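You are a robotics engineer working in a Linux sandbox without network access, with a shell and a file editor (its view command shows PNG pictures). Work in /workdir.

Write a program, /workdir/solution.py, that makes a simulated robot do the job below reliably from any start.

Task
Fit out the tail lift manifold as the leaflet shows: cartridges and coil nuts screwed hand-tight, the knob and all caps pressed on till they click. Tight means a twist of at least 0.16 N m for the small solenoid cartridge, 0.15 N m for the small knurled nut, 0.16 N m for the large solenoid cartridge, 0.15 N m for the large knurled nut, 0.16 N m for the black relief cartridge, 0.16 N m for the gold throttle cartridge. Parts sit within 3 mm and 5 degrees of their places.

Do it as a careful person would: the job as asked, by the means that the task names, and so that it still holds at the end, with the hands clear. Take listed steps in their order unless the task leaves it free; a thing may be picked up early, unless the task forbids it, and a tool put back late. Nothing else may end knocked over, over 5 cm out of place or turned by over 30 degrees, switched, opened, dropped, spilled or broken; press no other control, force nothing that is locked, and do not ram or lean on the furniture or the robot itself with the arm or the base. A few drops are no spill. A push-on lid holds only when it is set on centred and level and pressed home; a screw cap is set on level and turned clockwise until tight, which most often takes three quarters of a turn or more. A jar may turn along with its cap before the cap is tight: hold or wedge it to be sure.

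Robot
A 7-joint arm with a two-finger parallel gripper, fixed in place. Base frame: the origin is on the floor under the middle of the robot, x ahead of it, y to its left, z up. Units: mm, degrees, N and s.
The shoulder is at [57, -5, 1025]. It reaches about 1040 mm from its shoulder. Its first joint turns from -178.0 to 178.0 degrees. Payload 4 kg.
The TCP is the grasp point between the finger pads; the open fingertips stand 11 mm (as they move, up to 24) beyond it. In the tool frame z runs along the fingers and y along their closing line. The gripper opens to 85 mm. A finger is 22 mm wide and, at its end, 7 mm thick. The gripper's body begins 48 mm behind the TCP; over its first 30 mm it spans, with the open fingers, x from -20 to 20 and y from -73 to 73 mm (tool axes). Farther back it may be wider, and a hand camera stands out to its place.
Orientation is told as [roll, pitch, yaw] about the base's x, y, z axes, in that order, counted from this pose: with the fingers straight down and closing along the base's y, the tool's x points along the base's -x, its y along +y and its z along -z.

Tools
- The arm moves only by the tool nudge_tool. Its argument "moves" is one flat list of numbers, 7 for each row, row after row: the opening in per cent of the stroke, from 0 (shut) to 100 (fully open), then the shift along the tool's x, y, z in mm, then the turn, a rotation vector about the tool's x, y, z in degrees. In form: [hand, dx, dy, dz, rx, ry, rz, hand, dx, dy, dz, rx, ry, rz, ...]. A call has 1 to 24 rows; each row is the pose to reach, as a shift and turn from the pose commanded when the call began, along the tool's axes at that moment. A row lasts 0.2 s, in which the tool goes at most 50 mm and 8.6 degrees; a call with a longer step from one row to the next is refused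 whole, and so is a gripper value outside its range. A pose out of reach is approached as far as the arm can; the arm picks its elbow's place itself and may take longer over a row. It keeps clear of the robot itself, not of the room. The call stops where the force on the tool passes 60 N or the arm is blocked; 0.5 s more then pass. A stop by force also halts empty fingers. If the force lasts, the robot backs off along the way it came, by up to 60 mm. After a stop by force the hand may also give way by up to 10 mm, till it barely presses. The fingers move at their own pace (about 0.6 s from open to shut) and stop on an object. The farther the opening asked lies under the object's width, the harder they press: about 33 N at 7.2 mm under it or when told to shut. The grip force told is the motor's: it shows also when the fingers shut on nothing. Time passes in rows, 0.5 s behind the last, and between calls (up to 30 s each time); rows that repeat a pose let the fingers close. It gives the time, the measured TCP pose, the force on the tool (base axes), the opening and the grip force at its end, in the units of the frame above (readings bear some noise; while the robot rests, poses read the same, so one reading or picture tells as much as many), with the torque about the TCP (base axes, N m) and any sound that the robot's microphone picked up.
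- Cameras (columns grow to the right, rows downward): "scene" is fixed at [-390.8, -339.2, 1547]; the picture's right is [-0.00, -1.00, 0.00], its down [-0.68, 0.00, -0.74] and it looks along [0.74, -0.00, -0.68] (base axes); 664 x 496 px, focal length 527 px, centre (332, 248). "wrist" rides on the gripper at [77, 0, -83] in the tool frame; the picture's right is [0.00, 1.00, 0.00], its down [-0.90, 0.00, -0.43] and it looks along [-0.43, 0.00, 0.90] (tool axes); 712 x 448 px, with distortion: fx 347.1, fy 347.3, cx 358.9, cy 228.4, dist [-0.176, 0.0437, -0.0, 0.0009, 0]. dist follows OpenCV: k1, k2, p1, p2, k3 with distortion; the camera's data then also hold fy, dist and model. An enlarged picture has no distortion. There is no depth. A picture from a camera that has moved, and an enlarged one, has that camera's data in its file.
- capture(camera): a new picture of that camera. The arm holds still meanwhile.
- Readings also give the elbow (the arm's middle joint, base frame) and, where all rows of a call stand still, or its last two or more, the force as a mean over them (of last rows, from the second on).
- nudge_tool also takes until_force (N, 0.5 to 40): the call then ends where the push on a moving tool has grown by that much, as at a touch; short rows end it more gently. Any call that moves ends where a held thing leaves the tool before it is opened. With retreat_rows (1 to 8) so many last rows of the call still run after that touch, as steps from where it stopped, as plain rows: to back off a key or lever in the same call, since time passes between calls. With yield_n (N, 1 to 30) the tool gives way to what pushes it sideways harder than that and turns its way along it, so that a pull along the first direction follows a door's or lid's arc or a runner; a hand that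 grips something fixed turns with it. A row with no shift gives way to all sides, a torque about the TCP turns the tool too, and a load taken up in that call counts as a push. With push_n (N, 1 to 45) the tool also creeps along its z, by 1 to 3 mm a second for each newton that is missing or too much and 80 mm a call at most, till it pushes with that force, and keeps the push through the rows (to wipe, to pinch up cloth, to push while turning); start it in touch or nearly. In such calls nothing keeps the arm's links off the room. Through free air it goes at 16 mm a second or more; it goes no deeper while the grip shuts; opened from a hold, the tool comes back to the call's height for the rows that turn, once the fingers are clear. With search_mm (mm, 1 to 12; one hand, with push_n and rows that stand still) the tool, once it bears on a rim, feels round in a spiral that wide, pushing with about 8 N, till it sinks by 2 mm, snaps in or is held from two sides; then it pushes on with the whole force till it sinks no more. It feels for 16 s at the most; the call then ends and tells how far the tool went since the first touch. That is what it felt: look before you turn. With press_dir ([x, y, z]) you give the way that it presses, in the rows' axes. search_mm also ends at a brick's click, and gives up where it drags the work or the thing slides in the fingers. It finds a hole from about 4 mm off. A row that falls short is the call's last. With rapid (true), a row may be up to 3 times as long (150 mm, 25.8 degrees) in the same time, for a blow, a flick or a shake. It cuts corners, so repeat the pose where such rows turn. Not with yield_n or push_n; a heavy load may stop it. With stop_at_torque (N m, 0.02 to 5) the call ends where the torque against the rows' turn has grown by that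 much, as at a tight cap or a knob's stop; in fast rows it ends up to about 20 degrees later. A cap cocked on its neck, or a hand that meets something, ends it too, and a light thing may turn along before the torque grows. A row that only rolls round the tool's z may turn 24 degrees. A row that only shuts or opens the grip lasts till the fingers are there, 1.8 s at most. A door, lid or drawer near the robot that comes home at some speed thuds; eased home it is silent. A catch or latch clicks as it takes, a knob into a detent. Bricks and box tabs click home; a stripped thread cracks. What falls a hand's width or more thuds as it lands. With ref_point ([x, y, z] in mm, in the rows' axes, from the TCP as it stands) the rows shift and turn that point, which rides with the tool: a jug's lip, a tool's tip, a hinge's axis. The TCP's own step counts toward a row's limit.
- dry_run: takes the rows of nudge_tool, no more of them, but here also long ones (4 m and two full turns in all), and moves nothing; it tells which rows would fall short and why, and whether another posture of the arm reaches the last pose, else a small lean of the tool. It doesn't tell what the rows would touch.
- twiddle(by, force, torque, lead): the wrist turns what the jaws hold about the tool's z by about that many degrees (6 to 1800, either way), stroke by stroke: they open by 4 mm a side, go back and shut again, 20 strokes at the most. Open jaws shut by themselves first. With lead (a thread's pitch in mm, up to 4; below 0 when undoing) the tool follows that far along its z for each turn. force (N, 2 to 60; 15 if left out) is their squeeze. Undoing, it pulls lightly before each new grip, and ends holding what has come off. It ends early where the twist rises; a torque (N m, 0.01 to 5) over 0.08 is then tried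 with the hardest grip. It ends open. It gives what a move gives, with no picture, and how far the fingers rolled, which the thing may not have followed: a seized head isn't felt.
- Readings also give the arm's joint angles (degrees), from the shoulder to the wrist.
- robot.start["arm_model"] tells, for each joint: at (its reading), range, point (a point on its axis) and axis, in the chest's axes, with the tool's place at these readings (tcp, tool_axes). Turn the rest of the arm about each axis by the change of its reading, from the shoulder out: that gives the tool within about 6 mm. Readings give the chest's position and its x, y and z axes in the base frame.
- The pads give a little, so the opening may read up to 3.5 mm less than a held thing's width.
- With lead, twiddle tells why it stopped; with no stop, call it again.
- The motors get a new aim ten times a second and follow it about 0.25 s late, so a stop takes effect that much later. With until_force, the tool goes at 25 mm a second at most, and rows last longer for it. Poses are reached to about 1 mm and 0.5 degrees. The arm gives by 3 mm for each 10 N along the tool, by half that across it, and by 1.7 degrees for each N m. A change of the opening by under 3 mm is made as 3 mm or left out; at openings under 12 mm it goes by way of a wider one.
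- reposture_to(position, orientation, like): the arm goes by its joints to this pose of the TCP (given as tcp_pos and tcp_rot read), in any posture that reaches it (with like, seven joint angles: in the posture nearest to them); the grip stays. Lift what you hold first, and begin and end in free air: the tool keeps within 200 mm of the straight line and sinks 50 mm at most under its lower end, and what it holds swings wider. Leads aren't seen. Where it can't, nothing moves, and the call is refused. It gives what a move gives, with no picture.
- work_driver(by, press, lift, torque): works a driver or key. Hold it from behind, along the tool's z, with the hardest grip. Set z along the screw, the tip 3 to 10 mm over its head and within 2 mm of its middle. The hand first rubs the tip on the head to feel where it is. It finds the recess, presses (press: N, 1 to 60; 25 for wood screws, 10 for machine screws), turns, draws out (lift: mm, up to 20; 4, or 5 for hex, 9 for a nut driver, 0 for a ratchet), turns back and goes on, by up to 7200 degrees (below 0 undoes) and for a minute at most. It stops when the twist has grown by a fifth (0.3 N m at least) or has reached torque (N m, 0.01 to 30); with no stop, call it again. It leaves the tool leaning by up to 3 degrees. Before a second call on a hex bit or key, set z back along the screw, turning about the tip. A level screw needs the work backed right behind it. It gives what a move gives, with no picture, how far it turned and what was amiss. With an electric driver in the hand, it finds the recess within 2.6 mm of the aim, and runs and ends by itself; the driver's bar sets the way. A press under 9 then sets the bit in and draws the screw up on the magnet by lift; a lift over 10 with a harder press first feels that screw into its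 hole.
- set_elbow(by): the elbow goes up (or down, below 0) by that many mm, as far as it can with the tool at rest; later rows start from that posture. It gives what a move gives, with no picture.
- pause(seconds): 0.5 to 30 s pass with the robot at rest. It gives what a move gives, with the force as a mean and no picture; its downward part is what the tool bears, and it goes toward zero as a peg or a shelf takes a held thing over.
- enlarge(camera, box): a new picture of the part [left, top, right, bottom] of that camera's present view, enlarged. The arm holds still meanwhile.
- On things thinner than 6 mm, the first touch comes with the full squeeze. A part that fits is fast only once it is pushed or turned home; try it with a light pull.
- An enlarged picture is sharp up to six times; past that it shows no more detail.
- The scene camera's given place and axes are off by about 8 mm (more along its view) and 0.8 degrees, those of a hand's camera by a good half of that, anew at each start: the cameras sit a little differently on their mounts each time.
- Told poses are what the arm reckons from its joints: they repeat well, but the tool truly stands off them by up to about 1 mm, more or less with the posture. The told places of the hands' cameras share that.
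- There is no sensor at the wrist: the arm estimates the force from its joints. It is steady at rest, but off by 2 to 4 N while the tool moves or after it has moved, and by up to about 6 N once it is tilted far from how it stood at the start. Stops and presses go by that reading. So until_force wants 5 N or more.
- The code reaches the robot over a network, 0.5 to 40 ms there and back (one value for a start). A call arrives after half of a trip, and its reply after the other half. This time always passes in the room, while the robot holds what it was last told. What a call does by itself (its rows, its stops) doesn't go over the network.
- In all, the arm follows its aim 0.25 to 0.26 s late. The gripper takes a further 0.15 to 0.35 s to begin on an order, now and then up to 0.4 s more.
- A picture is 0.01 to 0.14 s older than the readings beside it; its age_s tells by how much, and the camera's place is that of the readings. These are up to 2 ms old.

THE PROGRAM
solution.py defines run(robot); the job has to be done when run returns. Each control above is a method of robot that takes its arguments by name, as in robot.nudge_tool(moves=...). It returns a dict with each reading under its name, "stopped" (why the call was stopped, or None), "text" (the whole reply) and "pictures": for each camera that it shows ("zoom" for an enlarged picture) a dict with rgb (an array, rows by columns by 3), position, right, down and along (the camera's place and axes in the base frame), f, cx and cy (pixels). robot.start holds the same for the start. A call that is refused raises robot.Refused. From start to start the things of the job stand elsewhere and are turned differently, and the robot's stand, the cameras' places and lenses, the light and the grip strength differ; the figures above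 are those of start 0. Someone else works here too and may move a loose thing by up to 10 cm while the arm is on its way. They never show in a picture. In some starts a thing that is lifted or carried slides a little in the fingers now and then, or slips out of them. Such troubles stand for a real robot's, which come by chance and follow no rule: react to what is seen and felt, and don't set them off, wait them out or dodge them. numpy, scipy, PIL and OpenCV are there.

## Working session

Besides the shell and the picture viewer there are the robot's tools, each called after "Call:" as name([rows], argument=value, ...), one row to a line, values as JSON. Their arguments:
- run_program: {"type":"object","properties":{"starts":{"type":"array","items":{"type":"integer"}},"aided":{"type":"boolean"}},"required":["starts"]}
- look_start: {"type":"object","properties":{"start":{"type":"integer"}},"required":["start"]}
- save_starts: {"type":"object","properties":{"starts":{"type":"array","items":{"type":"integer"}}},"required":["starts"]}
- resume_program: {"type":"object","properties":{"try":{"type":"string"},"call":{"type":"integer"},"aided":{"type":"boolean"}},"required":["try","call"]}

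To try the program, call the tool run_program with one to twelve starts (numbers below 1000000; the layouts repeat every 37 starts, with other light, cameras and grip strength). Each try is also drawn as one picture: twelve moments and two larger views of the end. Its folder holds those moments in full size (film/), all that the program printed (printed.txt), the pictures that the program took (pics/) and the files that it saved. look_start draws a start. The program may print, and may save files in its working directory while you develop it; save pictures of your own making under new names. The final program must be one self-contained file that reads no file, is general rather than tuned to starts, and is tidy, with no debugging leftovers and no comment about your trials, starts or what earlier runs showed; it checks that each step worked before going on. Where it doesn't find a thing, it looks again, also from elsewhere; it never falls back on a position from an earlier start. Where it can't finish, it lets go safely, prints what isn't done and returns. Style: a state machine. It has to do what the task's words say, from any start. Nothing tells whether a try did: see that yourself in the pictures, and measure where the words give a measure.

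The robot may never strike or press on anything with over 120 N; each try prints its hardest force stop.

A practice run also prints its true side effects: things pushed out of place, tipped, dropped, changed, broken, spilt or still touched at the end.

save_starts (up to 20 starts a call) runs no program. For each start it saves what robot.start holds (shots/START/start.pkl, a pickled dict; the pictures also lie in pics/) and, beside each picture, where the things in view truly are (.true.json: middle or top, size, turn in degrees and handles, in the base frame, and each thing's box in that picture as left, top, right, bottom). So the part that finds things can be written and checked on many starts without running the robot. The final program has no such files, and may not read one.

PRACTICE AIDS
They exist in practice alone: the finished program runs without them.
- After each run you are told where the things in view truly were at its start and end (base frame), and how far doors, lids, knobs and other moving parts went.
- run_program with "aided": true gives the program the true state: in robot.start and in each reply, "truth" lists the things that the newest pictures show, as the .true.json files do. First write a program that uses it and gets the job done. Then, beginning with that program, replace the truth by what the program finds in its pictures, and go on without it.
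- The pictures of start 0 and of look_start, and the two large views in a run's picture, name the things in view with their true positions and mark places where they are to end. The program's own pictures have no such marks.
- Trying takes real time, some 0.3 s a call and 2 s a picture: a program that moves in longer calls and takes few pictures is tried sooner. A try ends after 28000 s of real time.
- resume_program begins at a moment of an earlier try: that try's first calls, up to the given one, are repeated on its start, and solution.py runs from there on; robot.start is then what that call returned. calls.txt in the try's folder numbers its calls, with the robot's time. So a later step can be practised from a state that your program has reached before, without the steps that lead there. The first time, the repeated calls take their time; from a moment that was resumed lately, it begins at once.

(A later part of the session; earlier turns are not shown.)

```bash
cd /workdir; ls; wc -l src/*.py; cat dev/build.sh; cat dev/trace.py
```

```text
dev
pics
runs
shots
solution.py
src
src_017
src_020
src_023
src_024
start0
tmp
    89 src/a_base.py
   186 src/b_shapes.py
   148 src/c_view.py
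   238 src/d_arm.py
    99 src/e_bench.py
   137 src/f_parts.py
   410 src/g_find.py
   337 src/h_plan.py
   788 src/i_job.py
  2432 total
#!/bin/bash
# usage: build.sh [dev files...]  -> solution.py from src/*.py plus dev extras
cd /workdir; python dev/lint.py; cat src/[a-z]_*.py "$@" > solution.py; python -c "import ast;ast.parse(open('solution.py').read())" && wc -l solution.py


import pickle, sys, time, traceback, os
np.set_printoptions(precision=2, suppress=True, linewidth=220)
LOG, JOB, T0 = [], [], time.time()
def _pic(self, camera='wrist', frame=None):
    reply = self.robot.capture(camera=camera) if frame is None else self.robot.enlarge(camera=camera, box=frame)
    P = next(iter(reply['pictures'].values())); J = JOB[0]
    LOG.append(dict(tag=J.statename, step=STEPS.index(J.step) if J.todo else -1, pic={k: v for k, v in P.items() if k != 'rgb'}, png=cv2.imencode('.png', np.ascontiguousarray(P['rgb']))[1], zoom=frame,
                    tcp=self.tcp, width=self.width, joints=self.joints, truth=reply.get('truth'), t=self.reply['time_s'], fix=J.fix, gains=J.gains, M=J.manifold,
                    part=J.part and (J.part.kind.name, J.part.frame), hold=J.hold and J.hold.tool, held=J.held,
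                    loose=J.bench and [(t.kind.name, t.frame) for t in J.bench.loose], fitted=J.bench and [(STEPS.index(s), t.frame) for s, t in J.bench.fitted.items()], leaflet=J.bench and J.bench.furniture[-1].frame, top=J.bench and J.bench.top))
    print(f'    pic {len(LOG) - 1}')
    return P
Arm.picture = _pic
_call = Arm.call; NC = [0]
def _c(self, control, aim, **a):
    _call(self, control, aim, **a); r = self.reply; J = JOB[0]; NC[0] += 1
    p = untwist(inverse(J.manifold) @ self.tcp)[:3] if J.manifold is not None else self.tcp[:3, 3]
    ex = {k: v for k, v in a.items() if k not in ('moves', 'position', 'orientation', 'like', 'seconds', 'press_dir')}
    heard = [l for l in r['text'].split('\n') if l.startswith('heard')]
    print(f"    c{NC[0] + len(LOG)} {r['time_s']:.0f}s {control[:5]} n{len(a.get('moves', [])) // 7} {ex or ''} p{p} w{r['width']} F{np.array(r['contact_force'])} T{r['wrist_torque'][2]} j{self.joints.round().astype(int)} {(r['stopped'] or '').replace('stopped in row', 'STOP').replace('the force on the tool changed by as much as was asked', 'touch').split('; the comm')[0][:90]} {heard or ''}" + (' ' + ' | '.join(l for l in r['text'].split('\n') if l.startswith(('fingers rolled', 'stopped:', 'went', 'since'))) if 'search_mm' in a or control == 'twiddle' else ''))
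Arm.call = _c
_fit = fit
def fit(thing, views, spreads, reaches, others=(), pivot=None):
    out = _fit(thing, views, spreads, reaches, others, pivot); name = sys._getframe(1).f_code.co_name; up = sys._getframe(2).f_code.co_name
    if name in ('measure_hold', 'sighted') or name == 'settle' and up in ('approach', 'take', 'examine'):
        pv = pose(thing.middle) if pivot is None else pivot
        print(f'    fit {name}/{up} {untwist(inverse(pv) @ out[0].frame @ inverse(thing.frame) @ pv)} share {out[1]:.2f}')
    return out
_low = Space.low_route
def _l(self, *a):
    t = time.process_time(); p = _low(self, *a); print('    lane', p and (len(p), round(max(f[2, 3] for f in p) - BENCH)), f'{time.process_time() - t:.1f}s'); return p
Space.low_route = _l
_hollow = hollow
def hollow(*a):
    h = _hollow(*a); print('    hollow', h); return h
def _wrap(name):
    f = getattr(Job, name)
    def g(self):
        if time.time() - T0 > 3300: raise KeyboardInterrupt('watchdog')
        self.statename = name; print(f"{name.upper()} {self.step if self.todo else ''} t={self.arm.reply['time_s']:.0f} real={time.time() - T0:.0f} cpu={time.process_time():.0f}")
        try: r = f(self)
        except (ValueError, IndexError, cv2.error): traceback.print_exc(file=sys.stdout); raise
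        if name in ('choose', 'make_room', 'clear_round') and r == self.approach:
            m = self.move; h = m.hold.tool; print(f'  plan {self.part.kind.name} at {untwist(inverse(self.manifold) @ pose(self.part.middle))[:3]} tilt {tilt_of(self.part.frame):.0f} tooltilt {180 - tilt_of(m.tool):.0f} phi {180 - tilt_of(h):.0f} tip {carry(h, (0, 0, tip(m.hold.width)))} w {m.hold.width:.0f} open {m.opening:.0f} cost {m.cost:.1f} aside {self.aside}')
        if name == 'survey': print('  fix', untwist(self.fix), 'M', untwist(self.manifold), 'found', len(self.bench.loose), [(t.kind.name, round(float(t.share), 2)) for t in self.bench.loose if t.share < .6])
        return r
    g.__name__ = name; setattr(Job, name, g)
for _n in 'locate survey choose seek make_room approach examine take carry_over put_aside set_on press screw tighten inspect recover unload finish shove clear_round try_thread take_off align'.split():
    if hasattr(Job, _n): _wrap(_n)
_gauge = Job.gauge
def _g(self, part, view):
    o = _gauge(self, part, view); print('  gauge', o, 'proof', self.proof, [(round(wrap(t['yaw'] - heading(self.manifold[:3, 0]))), t['tilt']) for t in LOG[-1]['truth'] or [] if t['name'] == part.kind.name and part.kind.family == 'coil'] or ''); return o
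Job.gauge = _g
_finish = Job.finish
def _f(self):
    _finish(self)
    if self.bench is None: return
    self.statename = 'verdict'; self.arm.grip(FULL); seen = {}
    for x, d in ((-100, 190), (0, 190), (150, 170)):
        self.look_at(carry(self.manifold, (x, 0, 40)), [self.manifold[:3, :3] @ unit(np.array((u, y, 1))) for y in (-.3, -.6, 0) for u in (0, -.3, .3)], d)
        for t in LOG[-1]['truth'] or []: seen[t['name'], tuple(t.get('centre', t.get('top', ())))] = t
    bad = []
    for step in STEPS:
        want = carry(step.seat(self.manifold, step.home), step.kind.shape.middle)
        c = [(np.array(t['centre']) - want, t) for (n, _), t in seen.items() if n == step.kind.name and 'centre' in t]
        if not c: continue
        d, t = min(c, key=lambda e: np.linalg.norm(e[0])); yaw = wrap(t['yaw'] - heading(self.manifold[:3, 0])) * (step.kind.family == 'coil')
        print('  verdict', step, d @ self.manifold[:3, :3], t['tilt'], round(yaw, 1), t['yaw'])
        if (np.linalg.norm(d) > 4 or t['tilt'] > 3 or abs(yaw) > 3) and not (step.kind is YELLOW and abs(d[2]) < 1.5 and t['tilt'] < 3): bad.append(f'{step.place}:{step.kind.name}:{d.round(1)} {t["tilt"]} {yaw:.0f}')
    VERDICT.extend(bad)
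VERDICT = []
_f.__name__ = 'finish'; Job.finish = _f
ONLY = None
def run(robot):
    out = sys.stdout; sys.stdout = open('out.txt', 'w', buffering=1)
    J = Job(robot); JOB.append(J); J.statename = ''
    if ONLY is not None: J.todo = [STEPS[i] for i in ONLY]
    try: J.run()
    except (Exception, KeyboardInterrupt): traceback.print_exc(file=sys.stdout); print('CRASH', file=out)
    finally: pickle.dump(LOG, open('log.pkl', 'wb')); print('left', len(J.skipped + J.todo), [str(s) for s in J.skipped + J.todo][:1], 'bad', len(VERDICT), VERDICT[:3], 'faults', sum(l.startswith('RECOVER') for l in open('out.txt')), f"t={J.arm.reply['time_s']:.0f} real={time.time() - T0:.0f}", file=out)
```

```bash
cd /workdir; cat src/a_base.py src/b_shapes.py src/c_view.py
```

```text
"""Fit out the tail lift manifold in the order of its leaflet.

Lengths are in mm, angles in degrees, forces in N and torques in N m.  A pose is a 4 x 4 matrix in the base
frame.  A part's own frame has z along its axis and its origin at the end that goes on first.  The manifold's
frame lies in the middle of its top face, x from port P to port T and y towards the leaflet.
"""
from dataclasses import dataclass
from functools import cached_property, lru_cache
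from itertools import product

import cv2
import numpy as np
from scipy.ndimage import gaussian_filter1d
from scipy.optimize import linear_sum_assignment
from scipy.sparse import coo_matrix
from scipy.sparse.csgraph import dijkstra
from scipy.spatial import ConvexHull, cKDTree
from scipy.spatial.transform import Rotation

UP = np.array([0., 0., 1.])


class Fault(Exception):
    """A piece of the work did not come off."""


# ---------------------------------------------------------------- poses

def rot(axis, angle):
    return Rotation.from_euler(axis, angle, degrees=True).as_matrix()


def pose(position=(0, 0, 0), axes=np.eye(3)):
    out = np.eye(4)
    out[:3, :3], out[:3, 3] = axes, position
    return out


def twist(six):
    """The pose for a shift and a rotation vector."""
    return pose(six[:3], Rotation.from_rotvec(six[3:6], degrees=True).as_matrix())


def untwist(frame):
    return np.r_[frame[:3, 3], Rotation.from_matrix(frame[:3, :3]).as_rotvec(degrees=True)]


def inverse(frame):
    return pose(-frame[:3, :3].T @ frame[:3, 3], frame[:3, :3].T)


def carry(frame, points):
    return np.asarray(points, float) @ frame[:3, :3].T + frame[:3, 3]


def shifted(frame, shift):
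    return pose(frame[:3, 3] + shift, frame[:3, :3])


def spun(angle):
    return pose(axes=rot('z', angle))


def unit(vector):
    return vector / (np.linalg.norm(vector, axis=-1, keepdims=True) + 1e-12)


def heading(vector):
    return float(np.degrees(np.arctan2(vector[1], vector[0])))


def wrap(angle):
    return (angle + 180) % 360 - 180


def tilt_of(frame):
    return float(np.degrees(np.arccos(np.clip(frame[2, 2], -1, 1))))


def downward(yaw, lean=0.):
    """Tool axes: fingers down, turned by yaw, then leant about their closing line (above 0: camera side up)."""
    return rot('z', yaw) @ np.diag([-1., 1., -1.]) @ rot('y', lean)


def circle(radius, z=0., count=24, centre=(0, 0)):
    angle = np.linspace(0, 2 * np.pi, count, endpoint=False)
    return np.c_[centre[0] + radius * np.cos(angle), centre[1] + radius * np.sin(angle), np.full(count, float(z))]



# ---------------------------------------------------------------- shapes

class Solid:
    """A convex piece of one colour, spanned by rings of corners that lie one above the other."""

    def __init__(self, rings, colour):
        rings = np.array(rings, float)
        levels, count = rings.shape[:2]
        nexts = np.roll(rings, -1, 1)
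        self.colour, self.corners = colour, rings.reshape(-1, 3)
        self.quads = np.stack([rings[:-1], nexts[:-1], nexts[1:], rings[1:]], 2).reshape(-1, 4, 3)
        sides = unit(np.cross(self.quads[:, 1] - self.quads[:, 0], self.quads[:, 3] - self.quads[:, 0]))
        self.ends = rings[[0, -1]]
        self.normals = np.r_[sides, [-UP, UP]]
        self.offsets = (self.normals * np.r_[self.quads[:, 0], self.ends[:, 0]]).sum(1)
        side = np.arange(len(sides)).reshape(levels - 1, count)
        bands = np.r_[[[len(sides)] * count], side, [[len(sides) + 1] * count]]
        self.edges = np.r_[np.stack([rings, nexts], 2).reshape(-1, 2, 3), self.quads[:, [0, 3]]]
        self.faces = np.r_[np.stack([bands[:-1], bands[1:]], 2).reshape(-1, 2),
                           np.c_[side.ravel(), np.roll(side, 1, 1).ravel()]]
        self.sharp = np.full(len(self.edges), count <= 6)

    def entry(self, eye, rays):
        """After how many of its lengths each ray from the eye enters it; infinite where it misses."""
        gap = np.float32(self.offsets - self.normals @ eye)
        if gap.min() >= 0:
            return np.zeros(rays.shape[:-1], np.float32)
        planes, flat = np.float32(self.normals) / np.where(abs(gap) < 1e-4, 1e-4, gap)[:, None], np.float32(rays.reshape(-1, 3).T)
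        enter, leave = (planes[gap <= -1e-4] @ flat).min(0, initial=1e3), (planes[gap > -1e-4] @ flat).max(0, initial=1e-9)
        return np.where(enter > leave, 1 / np.maximum(enter, 1e-9), np.inf).reshape(rays.shape[:-1])

    def holds(self, points, margin=0.):
        return (points @ self.normals.T - self.offsets).max(1) < margin

    def skin(self, spacing):
        """Points spread over the faces, each with its normal times its share of the area."""
        points, normals = [], []
        for (a, b, c, d), normal in zip(self.quads, self.normals):
            along, up = np.linalg.norm(b - a), np.linalg.norm(d - a)
            u, v = (m.reshape(-1, 1) for m in np.meshgrid(middles(along, spacing), middles(up, spacing)))
            points.append((a + (b - a) * u) * (1 - v) + (d + (c - d) * u) * v)
            normals.append(np.tile(normal * along * up / len(u), (len(u), 1)))
        for ring, normal in zip(self.ends, self.normals[-2:]):
            low, size = ring.min(0), np.ptp(ring, axis=0)
            u, v = (m.ravel() for m in np.meshgrid(middles(size[0], spacing), middles(size[1], spacing)))
            grid = low + np.c_[u, v, u] * size
            points.append(grid[self.holds(grid, .01)])
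            normals.append(np.tile(normal * size[0] * size[1] / len(u), (len(points[-1]), 1)))
        return np.concatenate(points), np.concatenate(normals)


def middles(length, spacing):
    count = max(int(np.ceil(length / spacing)), 1)
    return (np.arange(count) + .5) / count


def strung(edges, spacing):
    """Points spread along these edges, each with the number of its edge."""
    counts = np.ceil(np.linalg.norm(edges[:, 1] - edges[:, 0], axis=1) / spacing).astype(int)
    edge = np.repeat(np.arange(len(edges)), counts)
    shares = (np.arange(len(edge)) - (np.cumsum(counts) - counts)[edge] + .5) / counts[edge]
    return edges[edge, 0] + (edges[edge, 1] - edges[edge, 0]) * shares[:, None], edge


def rod(radius, low, high, colour, bevels=(0, 0), centre=(0, 0)):
    profile = [(radius - bevels[0], low)] * bool(bevels[0]) + [(radius, low + bevels[0]), (radius, high - bevels[1])]
    profile += [(radius - bevels[1], high)] * bool(bevels[1])
    return Solid([circle(r * 1.005, z, 24, centre) for r, z in profile], colour)


def hexagon(flats, low, high, colour):
    return Solid([circle(flats / 3 ** .5, z, 6) @ rot('z', 30) for z in (low, high)], colour)


def box(xs, ys, zs, colour):
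    return Solid([[(xs[0], ys[0], z), (xs[1], ys[0], z), (xs[1], ys[1], z), (xs[0], ys[1], z)] for z in zs], colour)


class Shape:
    """Solids that belong together, and holes in their level faces as (x, y, z, radius, +1 for a top face)."""

    def __init__(self, solids, holes=(), spacing=4.):
        self.solids, self.holes, self.spacing = solids, holes, spacing
        self.corners = np.concatenate([s.corners for s in solids])
        self.middle = (self.corners.min(0) + self.corners.max(0)) / 2
        self.radius = np.linalg.norm(self.corners - self.middle, axis=1).max()

    @cached_property
    def skin(self):
        """Points of the outer surface, their normals scaled by area, and their colours."""
        points, normals, colours = [], [], []
        for solid in self.solids:
            spots, facing = solid.skin(self.spacing)
            inner = np.any([s.holds(spots + .05 * unit(facing)) for s in self.solids], 0)
            points.append(spots[~inner])
            normals.append(facing[~inner])
            colours += [solid.colour] * int((~inner).sum())
        return np.concatenate(points), np.concatenate(normals), np.array(colours)

    @cached_property
    def patches(self):
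        """A thinned skin without the holes, enough to tell it by its colours."""
        points, normals, colours = self.skin
        keep = np.ones(len(points), bool)
        for x, y, z, radius, _ in self.holes:
            keep &= np.linalg.norm(points - (x, y, z), axis=1) > radius + .5
        picks = np.random.default_rng(0).permutation(np.flatnonzero(keep))[:360]
        return points[picks], normals[picks] * keep.sum() / len(picks), colours[picks]

    @cached_property
    def cloud(self):
        """Points of the surface and of its edges, no denser than needed to keep clear of it."""
        along, _ = strung(np.concatenate([s.edges for s in self.solids]), self.spacing)
        points = np.concatenate([self.corners, along, self.skin[0]])
        return points[np.unique(np.rint(points / (.7 * self.spacing)), axis=0, return_index=True)[1]]

    def hides(self, frame, eye, points):
        eye, points = carry(inverse(frame), eye), carry(inverse(frame), points)
        hidden = np.zeros(len(points), bool)
        near = np.linalg.norm(np.cross(unit(points - eye), self.middle - eye), axis=1) < self.radius
        if near.any():
            until = 1 - .8 / np.linalg.norm(points[near] - eye, axis=1)
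            hidden[near] = np.any([s.entry(eye, points[near] - eye) < until for s in self.solids], 0)
        return hidden

    def outline(self, eye, spacing):
        """Points on the edges that an eye in its own frame sees, with each edge's direction."""
        points, ways = [], []
        for solid in self.solids:
            facing = (solid.normals @ eye > solid.offsets)[solid.faces]
            rim = facing[:, 0] != facing[:, 1]
            chosen = np.flatnonzero(rim | solid.sharp & facing.all(1))
            spots, edge = strung(solid.edges[chosen], spacing)
            beside = spots + .3 * unit(solid.normals[solid.faces[chosen[edge]]].sum(1))
            merged = np.zeros(len(spots), bool)
            for other in self.solids:
                if other is not solid and other.colour == solid.colour:
                    merged |= rim[chosen[edge]] & np.isfinite(other.entry(eye, beside - eye))
            points.append(spots[~merged])
            ways.append(unit(np.diff(solid.edges[chosen[edge[~merged]]], axis=1)[:, 0]))
        for x, y, z, radius, side in self.holes:
            if (eye[2] - z) * side > .35 * np.linalg.norm(eye - (x, y, z)):
                ring = circle(radius, z, max(8, int(6.3 * radius / spacing)), (x, y))
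                points.append(ring)
                ways.append(unit(np.cross(UP, ring - (x, y, z))))
        points, ways = np.concatenate(points), np.concatenate(ways)
        seen = ~self.hides(np.eye(4), eye, points)
        return points[seen], ways[seen]


@dataclass(eq=False)
class Thing:
    shape: Shape
    frame: np.ndarray
    kind: 'Kind' = None
    share: float = 1.
    sure: bool = False

    @property
    def middle(self):
        return carry(self.frame, self.shape.middle)

    @property
    def cloud(self):
        return carry(self.frame, self.shape.cloud)

    @property
    def bottom(self):
        return carry(self.frame, self.shape.corners)[:, 2].min()

    def meets(self, other, depth=1.):
        """Whether it lies deeper than that inside another thing."""
        if np.linalg.norm(self.middle - other.middle) > self.shape.radius + other.shape.radius:
            return False
        points = carry(inverse(other.frame), self.cloud)
        return any(solid.holds(points, -depth).any() for solid in other.shape.solids)

    def moved(self, shift):
        return Thing(self.shape, shifted(self.frame, shift), self.kind)

    @property
    def lying(self):
        return 45 < tilt_of(self.frame) < 135


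# ---------------------------------------------------------------- pictures

class View:
    """One picture with its camera; fix is the camera's true pose in the frame of its told pose."""

    def __init__(self, picture, fix=np.eye(4), gains=np.ones(3), blockers=()):
        self.rgb = np.asarray(picture['rgb'], np.float32) * np.float32(gains)
        self.picture, self.blockers = picture, list(blockers)
        self.size = np.array(self.rgb.shape[1::-1])
        axes = np.array([picture['right'], picture['down'], picture['along']], float).T
        self.told = pose(picture['position'], Rotation.from_matrix(axes).as_matrix())
        self.frame = self.told @ fix
        self.focal = np.array([picture['f'], picture.get('fy', picture['f'])], float)
        self.centre = np.array([picture['cx'], picture['cy']], float)
        self.dist = np.array(picture.get('dist', np.zeros(5)), float)

    @property
    def eye(self):
        return self.frame[:3, 3]

    def corrected(self, fix, gains):
        return View(self.picture, fix, gains, self.blockers)

    def project(self, points, frame=None):
        local = carry(inverse(self.frame if frame is None else frame), points)
        flat = np.clip(local[..., :2] / np.maximum(local[..., 2:], 1.), -1.9, 1.9)
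        if self.dist.any():
            k1, k2, p1, p2, _ = self.dist
            x, y, r2 = flat[..., 0], flat[..., 1], (flat ** 2).sum(-1)
            gain = 1 + k1 * r2 + k2 * r2 * r2
            flat = np.stack([x * gain + 2 * p1 * x * y + p2 * (r2 + 2 * x * x),
                             y * gain + 2 * p2 * x * y + p1 * (r2 + 2 * y * y)], -1)
        return flat * self.focal + self.centre

    def rays(self, pixels):
        flat = (np.atleast_2d(pixels) - self.centre) / self.focal
        if self.dist.any():
            flat = cv2.undistortPointsIter(flat[:, None], np.eye(3), self.dist, None, None, (3, 30, 1e-8))[:, 0]
        return np.c_[flat, np.ones(len(flat))] @ self.frame[:3, :3].T

    def on_level(self, pixels, z):
        rays = self.rays(pixels)
        return self.eye + rays * (z - self.eye[2]) / np.minimum(rays[:, 2:], -1e-3)

    def scale(self, point):
        """Pixels for each mm at that point."""
        return self.focal[0] / max((point - self.eye) @ self.frame[:3, 2], 1.)

    def contains(self, pixels, border=1.):
        return ((pixels >= border) & (pixels <= self.size - 1 - border)).all(-1)

    def shows(self, points, others=()):
        """Which points lie in the picture with nothing known in front of them."""
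        seen = self.contains(self.project(points), 3)
        for thing in (*self.blockers, *others):
            if seen.any():
                seen[seen] = ~thing.shape.hides(thing.frame, self.eye, points[seen])
        return seen

    def plan(self, frame, xs, ys):
        """The picture laid on the x-y plane of a frame, and the mask of what it covers."""
        x, y = np.meshgrid(xs, ys)
        pixels = self.project(carry(frame, np.stack([x, y, 0 * x], -1)))
        return sample(self.rgb, pixels), self.contains(pixels)


def sample(image, pixels):
    pixels = np.asarray(pixels, np.float32)
    return cv2.remap(image, pixels[..., 0], pixels[..., 1], cv2.INTER_LINEAR, borderMode=cv2.BORDER_REPLICATE)


def greenness(rgb):
    return np.log((rgb[..., 1] + 12) / np.sqrt((rgb[..., 0] + 12) * (rgb[..., 2] + 12)))


class Edges:
    """The edges that a picture shows within reach of a thing's outline."""

    def __init__(self, view, thing, reach, others=()):
        self.view, self.scale = view, view.scale(thing.middle)
        spacing = max(thing.shape.radius / 28, 2 / self.scale)
        points, ways = thing.shape.outline(carry(inverse(thing.frame), view.eye), spacing)
        pixels = view.project(carry(thing.frame, points))
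        along = view.project(carry(thing.frame, points + .1 * ways)) - pixels
        seen = view.shows(carry(thing.frame, points), others) & (np.linalg.norm(along, axis=1) > .02 * self.scale)
        self.count = int(seen.sum())
        self.rims = max((np.hypot(*points[seen, :2].T) < np.hypot(*points[:, :2].T).max() - 2).sum(), 10)
        points, pixels, along = points[seen], pixels[seen], unit(along[seen])
        across = along[:, ::-1] * (1, -1)
        blur = max(.7, .12 * self.scale)
        limit, step = max(reach * self.scale, 1.5), blur / 2
        offsets = np.arange(-limit - 3 * blur, limit + 3 * blur, step)
        found, strong = np.zeros(len(points)), np.zeros(len(points), bool)
        if len(points):
            lines = pixels[:, None] + offsets[:, None] * across[:, None]
            colours = np.mean([sample(view.rgb, lines + side * blur * along[:, None]) for side in (-1.3, 0, 1.3)], 0)
            slope = gaussian_filter1d(colours, 2, axis=1, order=1) * 5
            light = slope.mean(2, keepdims=True)
            force = np.sqrt(light[..., 0] ** 2 + 4 * ((slope - light) ** 2).sum(2)) / (colours.mean((1, 2))[:, None] + 40)
            peaks = (force >= np.roll(force, 1, 1)) & (force > np.roll(force, -1, 1)) & (abs(offsets) < limit)
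            best = (peaks * np.minimum(force, .3 + .3 * force) * np.exp(-.7 * (offsets / limit) ** 2)).argmax(1)
            before, peak, after = (force[np.arange(len(best)), best + side] for side in (-1, 0, 1))
            found = offsets[best] + step * (after - before) / np.maximum(4 * peak - 2 * before - 2 * after, 1e-6)
            strong = (best > 0) & (peak > .06)
        self.points, self.across = points[strong], across[strong]
        self.pixels = (pixels + found[:, None] * across)[strong]

    def errors(self, frame, camera=None):
        """How far, in mm, each edge lies off the outline of the thing in that pose."""
        return ((self.view.project(carry(frame, self.points), camera) - self.pixels) * self.across).sum(1) / self.scale

    def matches(self, frame):
        return int((abs(self.errors(frame)) < max(.5, .9 / self.scale)).sum())


def descend(errors, spreads, noise, start=None, steps=4):
    """The values, each expected within its spread of zero, that make most of the errors small."""
    spreads = np.array(spreads, float)
    free = np.flatnonzero(spreads)
    values = np.zeros(len(spreads)) if start is None else start.copy()
    for _ in range(steps):
        error = errors(values)
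        slope = np.array([errors(values + .01 * np.eye(len(values))[index]) - error for index in free]).T / .01
        scale = max(noise, 1.2 * np.median(abs(error))) if len(error) else noise
        weighted = slope.T / (scale ** 2 + error ** 2) / 4
        values[free] -= np.linalg.solve(weighted @ slope + np.diag(spreads[free] ** -2.),
                                        weighted @ error + values[free] / spreads[free] ** 2)
    return values


def fit(thing, views, spreads, reaches, others=(), pivot=None):
    """Lay a thing's outline on the pictures' edges; it shifts and turns in the pivot's axes, as far as the spreads let it.

    Gives the fitted thing and the share of its visible outline that the pictures bear out."""
    pivot = pose(thing.middle) if pivot is None else pivot
    within, values = inverse(pivot) @ thing.frame, np.zeros(6)
    for reach in reaches:
        found = [Edges(view, Thing(thing.shape, pivot @ twist(values) @ within), reach, others) for view in views]
        values = descend(lambda six: np.concatenate([edges.errors(pivot @ twist(six) @ within) for edges in found]),
                         spreads, .15, values)
    frame = pivot @ twist(values) @ within
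    matches = sum(edges.matches(frame) for edges in found)
    return Thing(thing.shape, frame, thing.kind), matches / max(sum(edges.count for edges in found), 20)


def support(thing, views, others):
    """How many points of a thing's outline the pictures bear out, less half of those that they do not."""
    return sum(3 * edges.matches(thing.frame) - edges.count for edges in (Edges(view, thing, 1, others) for view in views)) / 2
```

```bash
cd /workdir; cat src/d_arm.py src/e_bench.py src/f_parts.py
```

```text
# ---------------------------------------------------------------- the arm

FULL = 85.
WRIST = 309.
SPAN = (262., 718.)


def tip(width):
    """How far the fingertips stand beyond the TCP at that opening."""
    return 24.4 - 57.15 * (1 - np.sqrt(1 - ((min(width, FULL) / 2 - 6) / 57.15) ** 2))


@lru_cache(None)
def hand(width):
    """Boxes round the gripper, its camera and the wrist as rows of low and high corners, for y >= 0."""
    inner, end = width / 2, tip(width)
    widest = 62 + .13 * width
    return np.array([
        [-11, inner, end - 6, 11, inner + 7, end],
        [-11, inner, end - 39, 11, inner + 13.5, end - 6],
        [-15, inner, end - 45, 15, inner + 26, end - 39],
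        [-15, inner, end - 58, 15, inner + 33, end - 44],
        [-19, min(inner, .6 * inner + 4), -64, 19, (inner + 35 + widest) / 2, end - 55],
        [-21, 0, -97, 21, widest, -47.5],
        [-39, 0, -150, 39, 40, -94],
        [-56, 0, -123, -28, 19, -78],
        [58, 0, -120, 99, 16, -76],
        [35, 0, -126, 62, 8, -104],
        [30, 0, -172, 82, 51, -126],
        [-46, 0, -WRIST - 46, 46, 46, -150]], float)


@lru_cache(None)
def fingers(width):
    """What hides the view of the wrist camera."""
    return Shape([box(b[0::3], sorted(side * (b[1::3] + (-.5, 0))), b[2::3], 'print')
                  for b in hand(width)[:5] for side in (1, -1)] + [box((-17, 17), (-60, 60), (-90, -50), 'print')])


class Chain:
    """The arm's kinematics, for many postures at once."""

    def __init__(self, start):
        model, chest = start['arm_model'], pose(start['chest position'], np.array(start['chest axes']).T)
        self.at, self.limits = np.array(model['at']), np.array(model['range'])
        self.points, self.axes = carry(chest, model['point']), unit(np.array(model['axis']) @ chest[:3, :3].T)
        self.tool = chest @ pose(model['tcp'], np.array(model['tool_axes']).T)
        self.skew = np.cross(np.eye(3), self.axes[:, None])
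        self.shoulder = self.points[1]

    def forward(self, joints):
        """Tool poses, and each joint's point and axis."""
        angles = np.radians(np.atleast_2d(joints) - self.at)[..., None, None]
        turns = np.eye(3) + np.sin(angles) * self.skew + (1 - np.cos(angles)) * (self.skew @ self.skew)
        frames, points, axes = np.tile(np.eye(4), (len(turns), 1, 1)), [], []
        for index, point in enumerate(self.points):
            points.append(frames[:, :3, :3] @ point + frames[:, :3, 3])
            axes.append(frames[:, :3, :3] @ self.axes[index])
            frames[:, :3, :3] = frames[:, :3, :3] @ turns[:, index]
            frames[:, :3, 3] = points[-1] - frames[:, :3, :3] @ point
        return frames @ self.tool, np.stack(points, 1), np.stack(axes, 1)

    def solve(self, goal, seeds, steps=30):
        """The postures that the seeds lead to, and which of them reach the goal, or each its own goal."""
        joints = np.array(seeds, float)
        for _ in range(steps):
            tools, points, axes = self.forward(joints)
            turn = Rotation.from_matrix(goal[..., :3, :3] @ tools[:, :3, :3].transpose(0, 2, 1)).as_rotvec()
            error = np.c_[(goal[..., :3, 3] - tools[:, :3, 3]) / 300, turn]
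            reached = np.linalg.norm(error, axis=1) < 2e-3
            if reached.all():
                break
            slope = np.concatenate([np.cross(axes, tools[:, None, :3, 3] - points) / 300, axes], 2)
            step = (slope @ np.linalg.solve(slope.transpose(0, 2, 1) @ slope + 1e-3 * np.eye(6), error[..., None]))[..., 0]
            joints = wrap(joints + np.degrees(step * np.minimum(1, .5 / (abs(step).max(1, keepdims=True) + 1e-9))))
        return joints, reached

    def room(self, joints):
        return np.minimum(joints - self.limits[:, 0], self.limits[:, 1] - joints).min(-1)

    def plain(self, joints):
        """Whether the wrist is bent the usual way, with room to spare in all joints."""
        return self.room(joints) > 15 and joints[5] > 12 and abs(joints[4]) < 100

    def stretch(self, goals):
        """The distance from the shoulder to the wrist."""
        return np.linalg.norm(goals[..., :3, 3] - WRIST * goals[..., :3, 2] - self.shoulder, axis=-1)

    def spans(self, goals, margin=0.):
        stretch = self.stretch(goals)
        return (stretch > SPAN[0] + margin) & (stretch < SPAN[1] - margin)

    def posture(self, goal, near=None):
        """Joint angles for the goal with the elbow up and the wrist unflipped, or None."""
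        wrist = goal[:3, 3] - WRIST * goal[:3, 2] - self.shoulder
        roll = wrap(heading(-goal[:3, 0] + goal[:3, 2] * goal[2, 0] / (goal[2, 2] - 1.01)) - heading(wrist) - 180)
        seeds = [[heading(wrist), 40, 0, 90, j5, j6, wrap(roll + j7)] for j5, j6, j7 in
                 ((0, 55, 0), (0, -35, 0), (60, 55, 45), (-60, 55, -45), (60, 55, -45), (-60, 55, 45))]
        joints, reached = self.solve(goal, seeds)
        cost = 3 * np.maximum(30 - self.room(joints), 0) + abs(joints[:, 2]) + .5 * abs(joints[:, 4])
        if near is not None:
            cost += .1 * abs(joints - near).sum(1)
        cost[~reached | (self.room(joints) < 4) | (abs(joints[:, 2]) > 70) | (joints[:, 1] < -45)] = np.inf
        return joints[cost.argmin()] if np.isfinite(cost.min()) else None


def between(start, goal, shares):
    step = untwist(inverse(start) @ goal)
    return [start @ twist(step * share) for share in shares]


def sweep(first, last, least=0):
    """Postures from one to another, all joints moving together."""
    return np.linspace(first, last, 2 + max(int(abs(last - first).max() / 3), least))


def paced(path, speed, turn):
    """Poses along the path, one for each row, that start and end gently."""
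    steps = np.array([untwist(inverse(a) @ b) for a, b in zip(path, path[1:])])
    rows = np.maximum(np.linalg.norm(steps[:, :3], axis=1) / (speed / 5), np.linalg.norm(steps[:, 3:], axis=1) / turn)
    clock = np.r_[0, np.cumsum(rows + 1e-6)]
    count = int(np.ceil(clock[-1]))
    pace = np.ones(count) if speed <= 60 or clock[-1] < .4 else np.r_[.3, .7, np.ones(max(count - 2, 0)), .7, .3]
    places = np.interp(np.cumsum(pace) / pace.sum() * clock[-1], clock, np.arange(len(path)))
    legs = np.minimum(places.astype(int), len(steps) - 1)
    return [path[leg] @ twist(steps[leg] * (place - leg)) for leg, place in zip(legs, places)]


class Arm:
    """The robot's controls in terms of poses.  The aim is the pose last commanded, which rows start from."""

    def __init__(self, robot):
        self.robot, self.reply, self.chain = robot, robot.start, Chain(robot.start)
        self.aim, self.opening, self.clicked = self.tcp, FULL, False

    @property
    def tcp(self):
        axes = Rotation.from_euler('xyz', self.reply['tcp_rot'], degrees=True).as_matrix() @ downward(0)
        return pose(self.reply['tcp_pos'], axes)

    @property
    def joints(self):
        return np.array(self.reply['joint angles'])

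    @property
    def width(self):
        return self.reply['width']

    @property
    def stopped(self):
        return self.reply['stopped'] or ''

    def call(self, control, aim, **arguments):
        """Work a control that should leave the arm at that aim; it comes to rest within a millimetre of it."""
        self.reply = getattr(self.robot, control)(**arguments)
        sounds = ' '.join(line for line in self.reply['text'].split('\n') if line.startswith('heard'))
        self.clicked |= 'snap' in sounds or 'click' in sounds
        error = untwist(inverse(aim) @ self.tcp)
        near = not self.stopped and np.linalg.norm(error[:3]) < 1.5 and np.linalg.norm(error[3:]) < .5
        self.aim = aim @ twist(error * (.25 if near else 1))

    def nudge(self, poses, **options):
        rows = [(self.opening / FULL * 100, *untwist(inverse(self.aim) @ goal)) for goal in poses]
        self.call('nudge_tool', poses[-1], moves=np.ravel(rows).tolist(), **options)

    def follow(self, poses, **stops):
        """Send one pose for each row; False where the arm stopped or fell short."""
        for first in range(0, len(poses), 24):
            batch = poses[first:first + 24]
            self.nudge(batch, **stops)
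            error = untwist(inverse(batch[-1]) @ self.tcp)
            if self.stopped or abs(error[:3]).max() > 14 or abs(error[3:]).max() > 4:
                return False
            if first + 24 < len(poses):
                self.aim = batch[-1]
        return True

    def line(self, goal, speed=200., hold=0, **stops):
        return self.follow(paced([self.aim, goal], speed, 8.3) + [goal] * hold, **stops)

    def wind(self, axis, angle, pace, rise, **stops):
        """Turn the hand about an upright axis, by pace degrees a row at most, while it rises."""
        start = self.aim
        upright = start[2, 2] < -.999
        shares = middles(abs(angle), pace if upright else min(pace, 7))
        shares += shares[0]
        if upright:
            return self.follow([start @ pose((0, 0, -rise * share), rot('z', -angle * share)) for share in shares], **stops)
        return self.follow([axis @ pose((0, 0, rise * share), rot('z', angle * share)) @ inverse(axis) @ start
                            for share in shares], **stops)

    def twiddle(self, angle, torque):
        """Run what is between the fingers down its thread; gives how far the fingers have turned it."""
        self.call('twiddle', self.aim, by=angle, force=20, torque=torque, lead=LEAD)
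        self.aim, self.opening = self.tcp, self.width
        return abs(self.reply['fingers rolled'])

    def stroke(self, shift, force):
        """Press down, and keep pressing while the hand shifts."""
        poses = [self.aim] * 3 + paced([self.aim, shifted(self.aim, shift)], 20, 8)
        self.nudge(poses, push_n=force, press_dir=(-self.aim[2, :3]).tolist())
        self.aim = self.tcp

    def feel(self, width, force):
        """Push straight down and feel round for a way in."""
        self.nudge([self.aim] * 3, push_n=force, search_mm=width, press_dir=(-self.aim[2, :3]).tolist())
        self.aim = self.tcp

    def grip(self, opening):
        self.opening = float(np.clip(opening, 0, FULL))
        self.nudge([self.aim])

    def rest(self):
        self.call('pause', self.aim, seconds=.5)

    def raise_elbow(self):
        self.call('set_elbow', self.aim, by=300)

    def heave(self, height):
        """Lift the hand to a height from the shoulder alone, which works whatever the wrist's posture."""
        tools = self.chain.forward(self.joints - np.outer(np.arange(0, 60, 2), np.eye(7)[1]))[0]
        count = np.argmax(np.r_[tools[:-1, 2, 3] >= height, True])
        if count:
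            self.follow(paced([self.aim, *tools[1:count + 1]], 150, 8))
        return self.tcp[2, 3] > height - 60

    def reposture(self, goal, joints):
        angles = Rotation.from_matrix(goal[:3, :3] @ downward(0)).as_euler('xyz', degrees=True)
        try:
            self.call('reposture_to', goal, position=goal[:3, 3].tolist(), orientation=angles.tolist(), like=joints.tolist())
        except self.robot.Refused:
            return False
        return not self.stopped

    def picture(self, camera='wrist', frame=None):
        reply = self.robot.capture(camera=camera) if frame is None else self.robot.enlarge(camera=camera, box=frame)
        return next(iter(reply['pictures'].values()))

# ---------------------------------------------------------------- what stands on the bench

BENCH = 740.
HEIGHT = 68.
BORES = {'SV1': (-105, 25.5, 10.), 'SV2': (-35, 25.5, 13.7), 'RV': (35, 25.5, 11.6), 'FC': (105, 25.5, 8.5)}
PORTS = {name: (40 * index - 120, -34.3, radius) for index, (name, radius) in enumerate(
    {'P': 9.5, 'A1': 7.5, 'B1': 7.5, 'M': 5.7, 'A2': 7.5, 'B2': 7.5, 'T': 11.}.items())}
BLOCK = Shape([box((-145, 145), (-60, 60), (8 - HEIGHT, 0), 'steel')], [(x, y, 0, r, 1) for x, y, r in BORES.values()], 5.)
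PLATE = Shape([box((-171, 171), (-63, 63), (-HEIGHT, 8 - HEIGHT), 'metal'),
               box((-168, -145), (-16, 16), (8 - HEIGHT, -38), 'metal'),
               box((145, 168), (-16, 16), (8 - HEIGHT, -38), 'metal')], spacing=5.)
NIPPLES = [Shape([rod(r + 4.7, 0, 7.5, 'metal', (0, 1), (x, y)), rod(r, 7.5, 22.3, 'metal', (0, 3), (x, y))])
           for x, y, r in PORTS.values()]
RACK_PLACE = pose((-310, 10.5, 29 - HEIGHT))
RACK = Shape([box((-120, 120), (-21.5, 21.5), (-29, 0), 'metal')],
             [(x, 0, 0, r, 1) for x, (_, _, r) in zip((-90, -30, 30, 90), BORES.values())], 5.)
LEAFLET = Shape([box((-212.5, 212.5), (0, 3), (0, 304), 'print')], spacing=10.)
LEAFLET_STAND = Shape([Solid([[(-212.5, y, z), (212.5, y, z), (212.5, 150, z), (-212.5, 150, z)] for y, z in ((3, 0), (146, 266))],
                             'print')], spacing=14.)
LEAFLET_LEAN = pose(axes=rot('x', -28.3))


def find_manifold(view, step=4.):
    """The likeliest pose of the manifold in a picture, or None: dark bores and ports on plain metal amid green."""
    xs = ys = np.arange(-1100, 1100, step)
    rgb, covered = view.plan(pose((0, 0, BENCH + HEIGHT)), xs, ys)
    light = cv2.GaussianBlur(np.log(rgb.mean(2) + 20), (0, 0), 1.)
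    closed = cv2.morphologyEx(light, cv2.MORPH_CLOSE, cv2.getStructuringElement(cv2.MORPH_ELLIPSE, (11, 11)))
    spots = np.clip((closed - light) / .4, 0, 1) * covered
    green = np.clip(greenness(rgb) / .2, 0, 1) * covered
    plain = (1 - spots) * (1 - green) * covered * (rgb.mean(2) > 70)
    rows, columns = np.nonzero((cv2.blur(plain, (15, 15)) > .4) & (np.hypot(*np.meshgrid(xs, ys)) < 880))
    if not len(rows):
        return None

    def mean(image, points, yaw):
        x, y = np.rint(np.array(points)[:, :2] @ rot('z', yaw)[:2, :2].T / step).astype(int).T
        return image[rows[:, None] + y, columns[:, None] + x].mean(1)

    found = []
    for yaw in range(0, 360, 3):
        score = (mean(spots, list(BORES.values()), yaw) * (.3 + mean(spots, list(PORTS.values()), yaw))
                 * mean(plain, list(product((-134, -70, 0, 70, 134), (12, 32, 50))), yaw) ** 2
                 * (.3 + mean(green, list(product((-120, -40, 40, 120), (-85, 78))), yaw)))
        found.append((score.max(), xs[columns[score.argmax()]], ys[rows[score.argmax()]], yaw))
    score, x, y, yaw = max(found)
    return pose((x, y, BENCH + HEIGHT), rot('z', yaw)) if score > .3 else None


def calibrate(views, frame, others, height):
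    """The wrist camera's true pose on its mount and the manifold's pose, from pictures taken all round it.

    Also gives the share of the edges that agree with both."""
    frame = pose((*frame[:2, 3], height), frame[:3, :3])
    spreads = np.r_[[5.] * 3, [.7] * 3, 20, 20, .1, 0, 0, 5, [.3] * 3 * len(views)]
    blocks = [max((fit(Thing(BLOCK, frame), [view], (12, 12, 5, .5, .5, 2), (reach, reach / 2, 4, 2, 1), others)
                   for reach in (8, 18)), key=lambda result: result[1])[0] for view in views]

    def poses(values, index):
        slack = values[12 + 3 * index:15 + 3 * index]
        return frame @ twist(values[6:12]), shifted(views[index].told, slack) @ twist(values)

    values = np.zeros(len(spreads))
    for _ in range(2):
        found = [Edges(view, block, 1, others) for view, block in zip(views, blocks)]
        values = descend(lambda trial: np.concatenate([e.errors(*poses(trial, i)) for i, e in enumerate(found)]),
                         spreads, .15, values, 6)
        blocks = [Thing(BLOCK, view.frame @ inverse(poses(values, index)[1]) @ poses(values, index)[0])
                  for index, view in enumerate(views)]
    error = np.concatenate([abs(edges.errors(*poses(values, i))) for i, edges in enumerate(found)])
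    return twist(values), poses(values, 0)[0], (error < .4).sum() / max(sum(edges.count for edges in found), 100)


def find_leaflet(views, manifold):
    """The pose of the leaflet's foot line behind the manifold, or None: pale paper above it, green bench below."""
    step, level = 3., manifold @ pose((0, 0, -HEIGHT))
    xs, ys = np.arange(-620, 620, step), np.arange(-120, 560, step)
    plans = [view.plan(level, xs, ys) for view in views]
    count = sum(covered for _, covered in plans) + 1e-6
    green = sum(covered * (greenness(rgb) > .08) for rgb, covered in plans) / count
    paper = sum(covered * (greenness(rgb) < .08) * (rgb.mean(2) > 110) for rgb, covered in plans) / count
    columns, rows = np.meshgrid(np.flatnonzero(abs(xs) < 300), np.flatnonzero((ys > 80) & (ys < 350)))

    def mean(image, points, yaw):
        x, y = np.rint(np.array(points) @ rot('z', yaw)[:2, :2].T / step).astype(int).T
        return image[rows.reshape(-1, 1) + y, columns.reshape(-1, 1) + x].mean(1)

    found, line = [], np.linspace(-205, 205, 11)
    for yaw in np.arange(-36, 37, 1.5):
        score = (mean(paper, list(product(line, (4,))), yaw) * mean(green, list(product(line, (-5,))), yaw)
                 * (1 + mean(green, [(-224, 4), (224, 4)], yaw)))
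        found.append((score.max(), xs[columns.flat[score.argmax()]], ys[rows.flat[score.argmax()]], yaw))
    score, x, y, yaw = max(found)
    if score < .4:
        return None
    foot = level @ pose((x, y, 0), rot('z', yaw))
    sheet, _ = fit(Thing(LEAFLET, foot @ LEAFLET_LEAN), views, (12, 4, 0, 0, 0, 2), (14, 7, 3), [Thing(BLOCK, manifold)], foot)
    return sheet.frame @ inverse(LEAFLET_LEAN)

# ---------------------------------------------------------------- the parts and the leaflet's steps

TOPPLING = 108      # a tilt from which a part that was upside down drops on to its side


@dataclass(eq=False)
class Kind:
    """A sort of part.  Its bands, each (low, high, width, whether six-sided), are where the fingers may take it."""
    name: str
    family: str
    shape: Shape
    bands: list
    lying: tuple

    @property
    def length(self):
        return self.shape.corners[:, 2].max()

    @property
    def girth(self):
        return np.hypot(*self.shape.corners[:, :2].T).max()

    @property
    def head(self):
        """The band that takes the most twist."""
        return self.bands[2 if self.family == 'cartridge' else 0]

    @property
    def stable(self):
        """The tilts in which it may be set down on the bench."""
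        return (90,) if self.family == 'cartridge' else (0, 90)

    @property
    def likeness(self):
        """The least share of its outline that a picture bears out when its pose is right."""
        return .45 if self.family in ('cartridge', 'coil') else .62

    @cached_property
    def area(self):
        """The size of its outline, on average over all sides."""
        return np.linalg.norm(self.shape.skin[1], axis=1).sum() / 4

    @cached_property
    def core(self):
        """Its shape without a plug that stands out to one side."""
        return Shape(self.shape.solids[:1], self.shape.holes) if self.family == 'coil' else self.shape

    def tilts(self, any_way):
        """How it may rest: as it is laid out, or any way that it can after a fall."""
        if self.family == 'cartridge':
            return 0, 90
        return (0, 90) if any_way else (90,) if self is TAMPER else (0,)

    def resting(self, x, y, level, tilt, turn):
        """The part with its middle over a place of a level surface: upright, lying, toppling or upside down."""
        slope, height = self.lying if tilt == 90 else (tilt, abs(rot('y', tilt)[2]) @ (self.lying[1], 0, self.length / 2))
        return Thing(self.shape, pose((x, y, level + height), rot('z', turn) @ rot('y', slope))
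                     @ pose((0, 0, -self.length / 2)), self)


def cap(name, family, colour, width, height):
    shape = Shape([rod(width / 2, 0, height, colour, (0, 1))], [(0, 0, 0, width / 2 - 2.5, -1)], 3.)
    return Kind(name, family, shape, [(0, height, width, False)], (90, width / 2))


def ring(name, family, colour, width, height, bore):
    holes = [(0, 0, height, bore / 2, 1), (0, 0, 0, bore / 2, -1)]
    shape = Shape([rod(width / 2, 0, height, colour, (.7, .7))], holes, 3.)
    return Kind(name, family, shape, [(0, height, width, False)], (90, width / 2))


def coil(name, width, height, bore):
    plug = box((-9, 9), (width / 2 - 3, width / 2 + 11), (height / 2 - 8, height / 2 + 8), 'metal')
    holes = [(0, 0, height, bore / 2, 1), (0, 0, 0, bore / 2, -1)]
    shape = Shape([rod(width / 2, 0, height, 'coil', (.7, .7)), plug], holes)
    return Kind(name, 'coil', shape, [(0, height, width, False)], (90, width / 2))


def cartridge(name, colour, nose, flats, above, lying):
    solids = [rod(nose, 0, 10, 'steel', (1, 0)), rod(nose - 1.2, 10, 22, 'steel'), rod(nose + 1.3, 22, 36, colour),
              hexagon(flats, 36, 50, colour)]
    bands, low = [(0, 22, 2 * nose + 1.8, False), (22, 36, 2 * nose + 2.8, False), (36, 50, flats, True)], 50
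    for radius, high, paint in above:
        solids.append(rod(radius, low, high, paint))
        bands += [(low, high, 2 * radius, False)] * (high - low > 17)
        low = high
    return Kind(name, 'cartridge', Shape(solids, spacing=3.), bands, lying)


RED = cap('red port cap', 'cap', 'red', 24, 17)
YELLOW = cap('yellow port cap', 'cap', 'yellow', 20.8, 17)
BLACK = cap('black port cap', 'cap', 'black', 17.2, 17)
BLUE = cap('blue port cap', 'cap', 'blue', 28, 17)
TAMPER = cap('orange tamper cap', 'cap', 'orange', 23.8, 38.7)
KNOB = cap('green throttle knob', 'cap', 'green', 29.8, 18)
SMALL_SPACER = ring('small coil spacer', 'spacer', 'white', 25, 9, 13.6)
LARGE_SPACER = ring('large coil spacer', 'spacer', 'white', 28, 9, 16.6)
SMALL_NUT = ring('small knurled nut', 'nut', 'black', 28, 15, 11)
LARGE_NUT = ring('large knurled nut', 'nut', 'black', 31, 15, 14)
SMALL_COIL = coil('small valve coil', 36.6, 40, 15)
LARGE_COIL = coil('large valve coil', 45.6, 50, 18)
THROTTLE = cartridge('gold throttle cartridge', 'gold', 6.6, 27, [(8, 57, 'gold'), (4, 70, 'steel')], (79, 13.3))
RELIEF = cartridge('black relief cartridge', 'black', 9.6, 32, [(9, 68, 'black'), (6.2, 73, 'steel'), (3.5, 84, 'steel')],
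                   (80, 17.))
SMALL_VALVE = cartridge('small solenoid cartridge', 'steel', 8.1, 27, [(6.4, 95, 'steel'), (5, 112, 'steel')], (90, 13.5))
LARGE_VALVE = cartridge('large solenoid cartridge', 'steel', 11.7, 36, [(7.9, 105, 'steel'), (6.4, 122, 'steel')], (90, 18.))


@dataclass(eq=False)
class Step:
    """A part and its place.  The heights are those of its lower end over the block: as it meets the place, when it
    is set on and when it is home.  A part that is screwed has to take the twist."""
    kind: Kind
    place: str
    meets: float
    rests: float
    home: float
    twist: float = 0.

    def seat(self, manifold, height):
        return manifold @ pose((*{**PORTS, **BORES}[self.place][:2], height))

    def __str__(self):
        return f'{self.kind.name} at {self.place}'


STEPS = [*(Step(kind, port, 22.3, 8.5, 8.5) for kind, port in zip((RED, YELLOW, YELLOW, BLACK, YELLOW, YELLOW, BLUE), PORTS)),
         Step(THROTTLE, 'FC', 0, -31.3, -36, .35), Step(RELIEF, 'RV', 0, -31.3, -36, .35),
         Step(SMALL_VALVE, 'SV1', 0, -31.3, -36, .42), Step(LARGE_VALVE, 'SV2', 0, -31.3, -36, .42),
         Step(SMALL_SPACER, 'SV1', 76, 17, 14), Step(LARGE_SPACER, 'SV2', 86, 22, 14),
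         Step(SMALL_COIL, 'SV1', 76, 23, 23), Step(LARGE_COIL, 'SV2', 86, 23, 23),
         Step(SMALL_NUT, 'SV1', 76, 73, 63, .27), Step(LARGE_NUT, 'SV2', 86, 83, 73, .27),
         Step(TAMPER, 'RV', 48, 14.5, 14.5), Step(KNOB, 'FC', 34, 21, 21)]
# The coils come up a second time, because tightening a nut may drag the coil under it round.
ORDER = STEPS[:-2] + [step for step in STEPS if step.kind.family == 'coil'] + STEPS[-2:]
LEAD = 1.5
```

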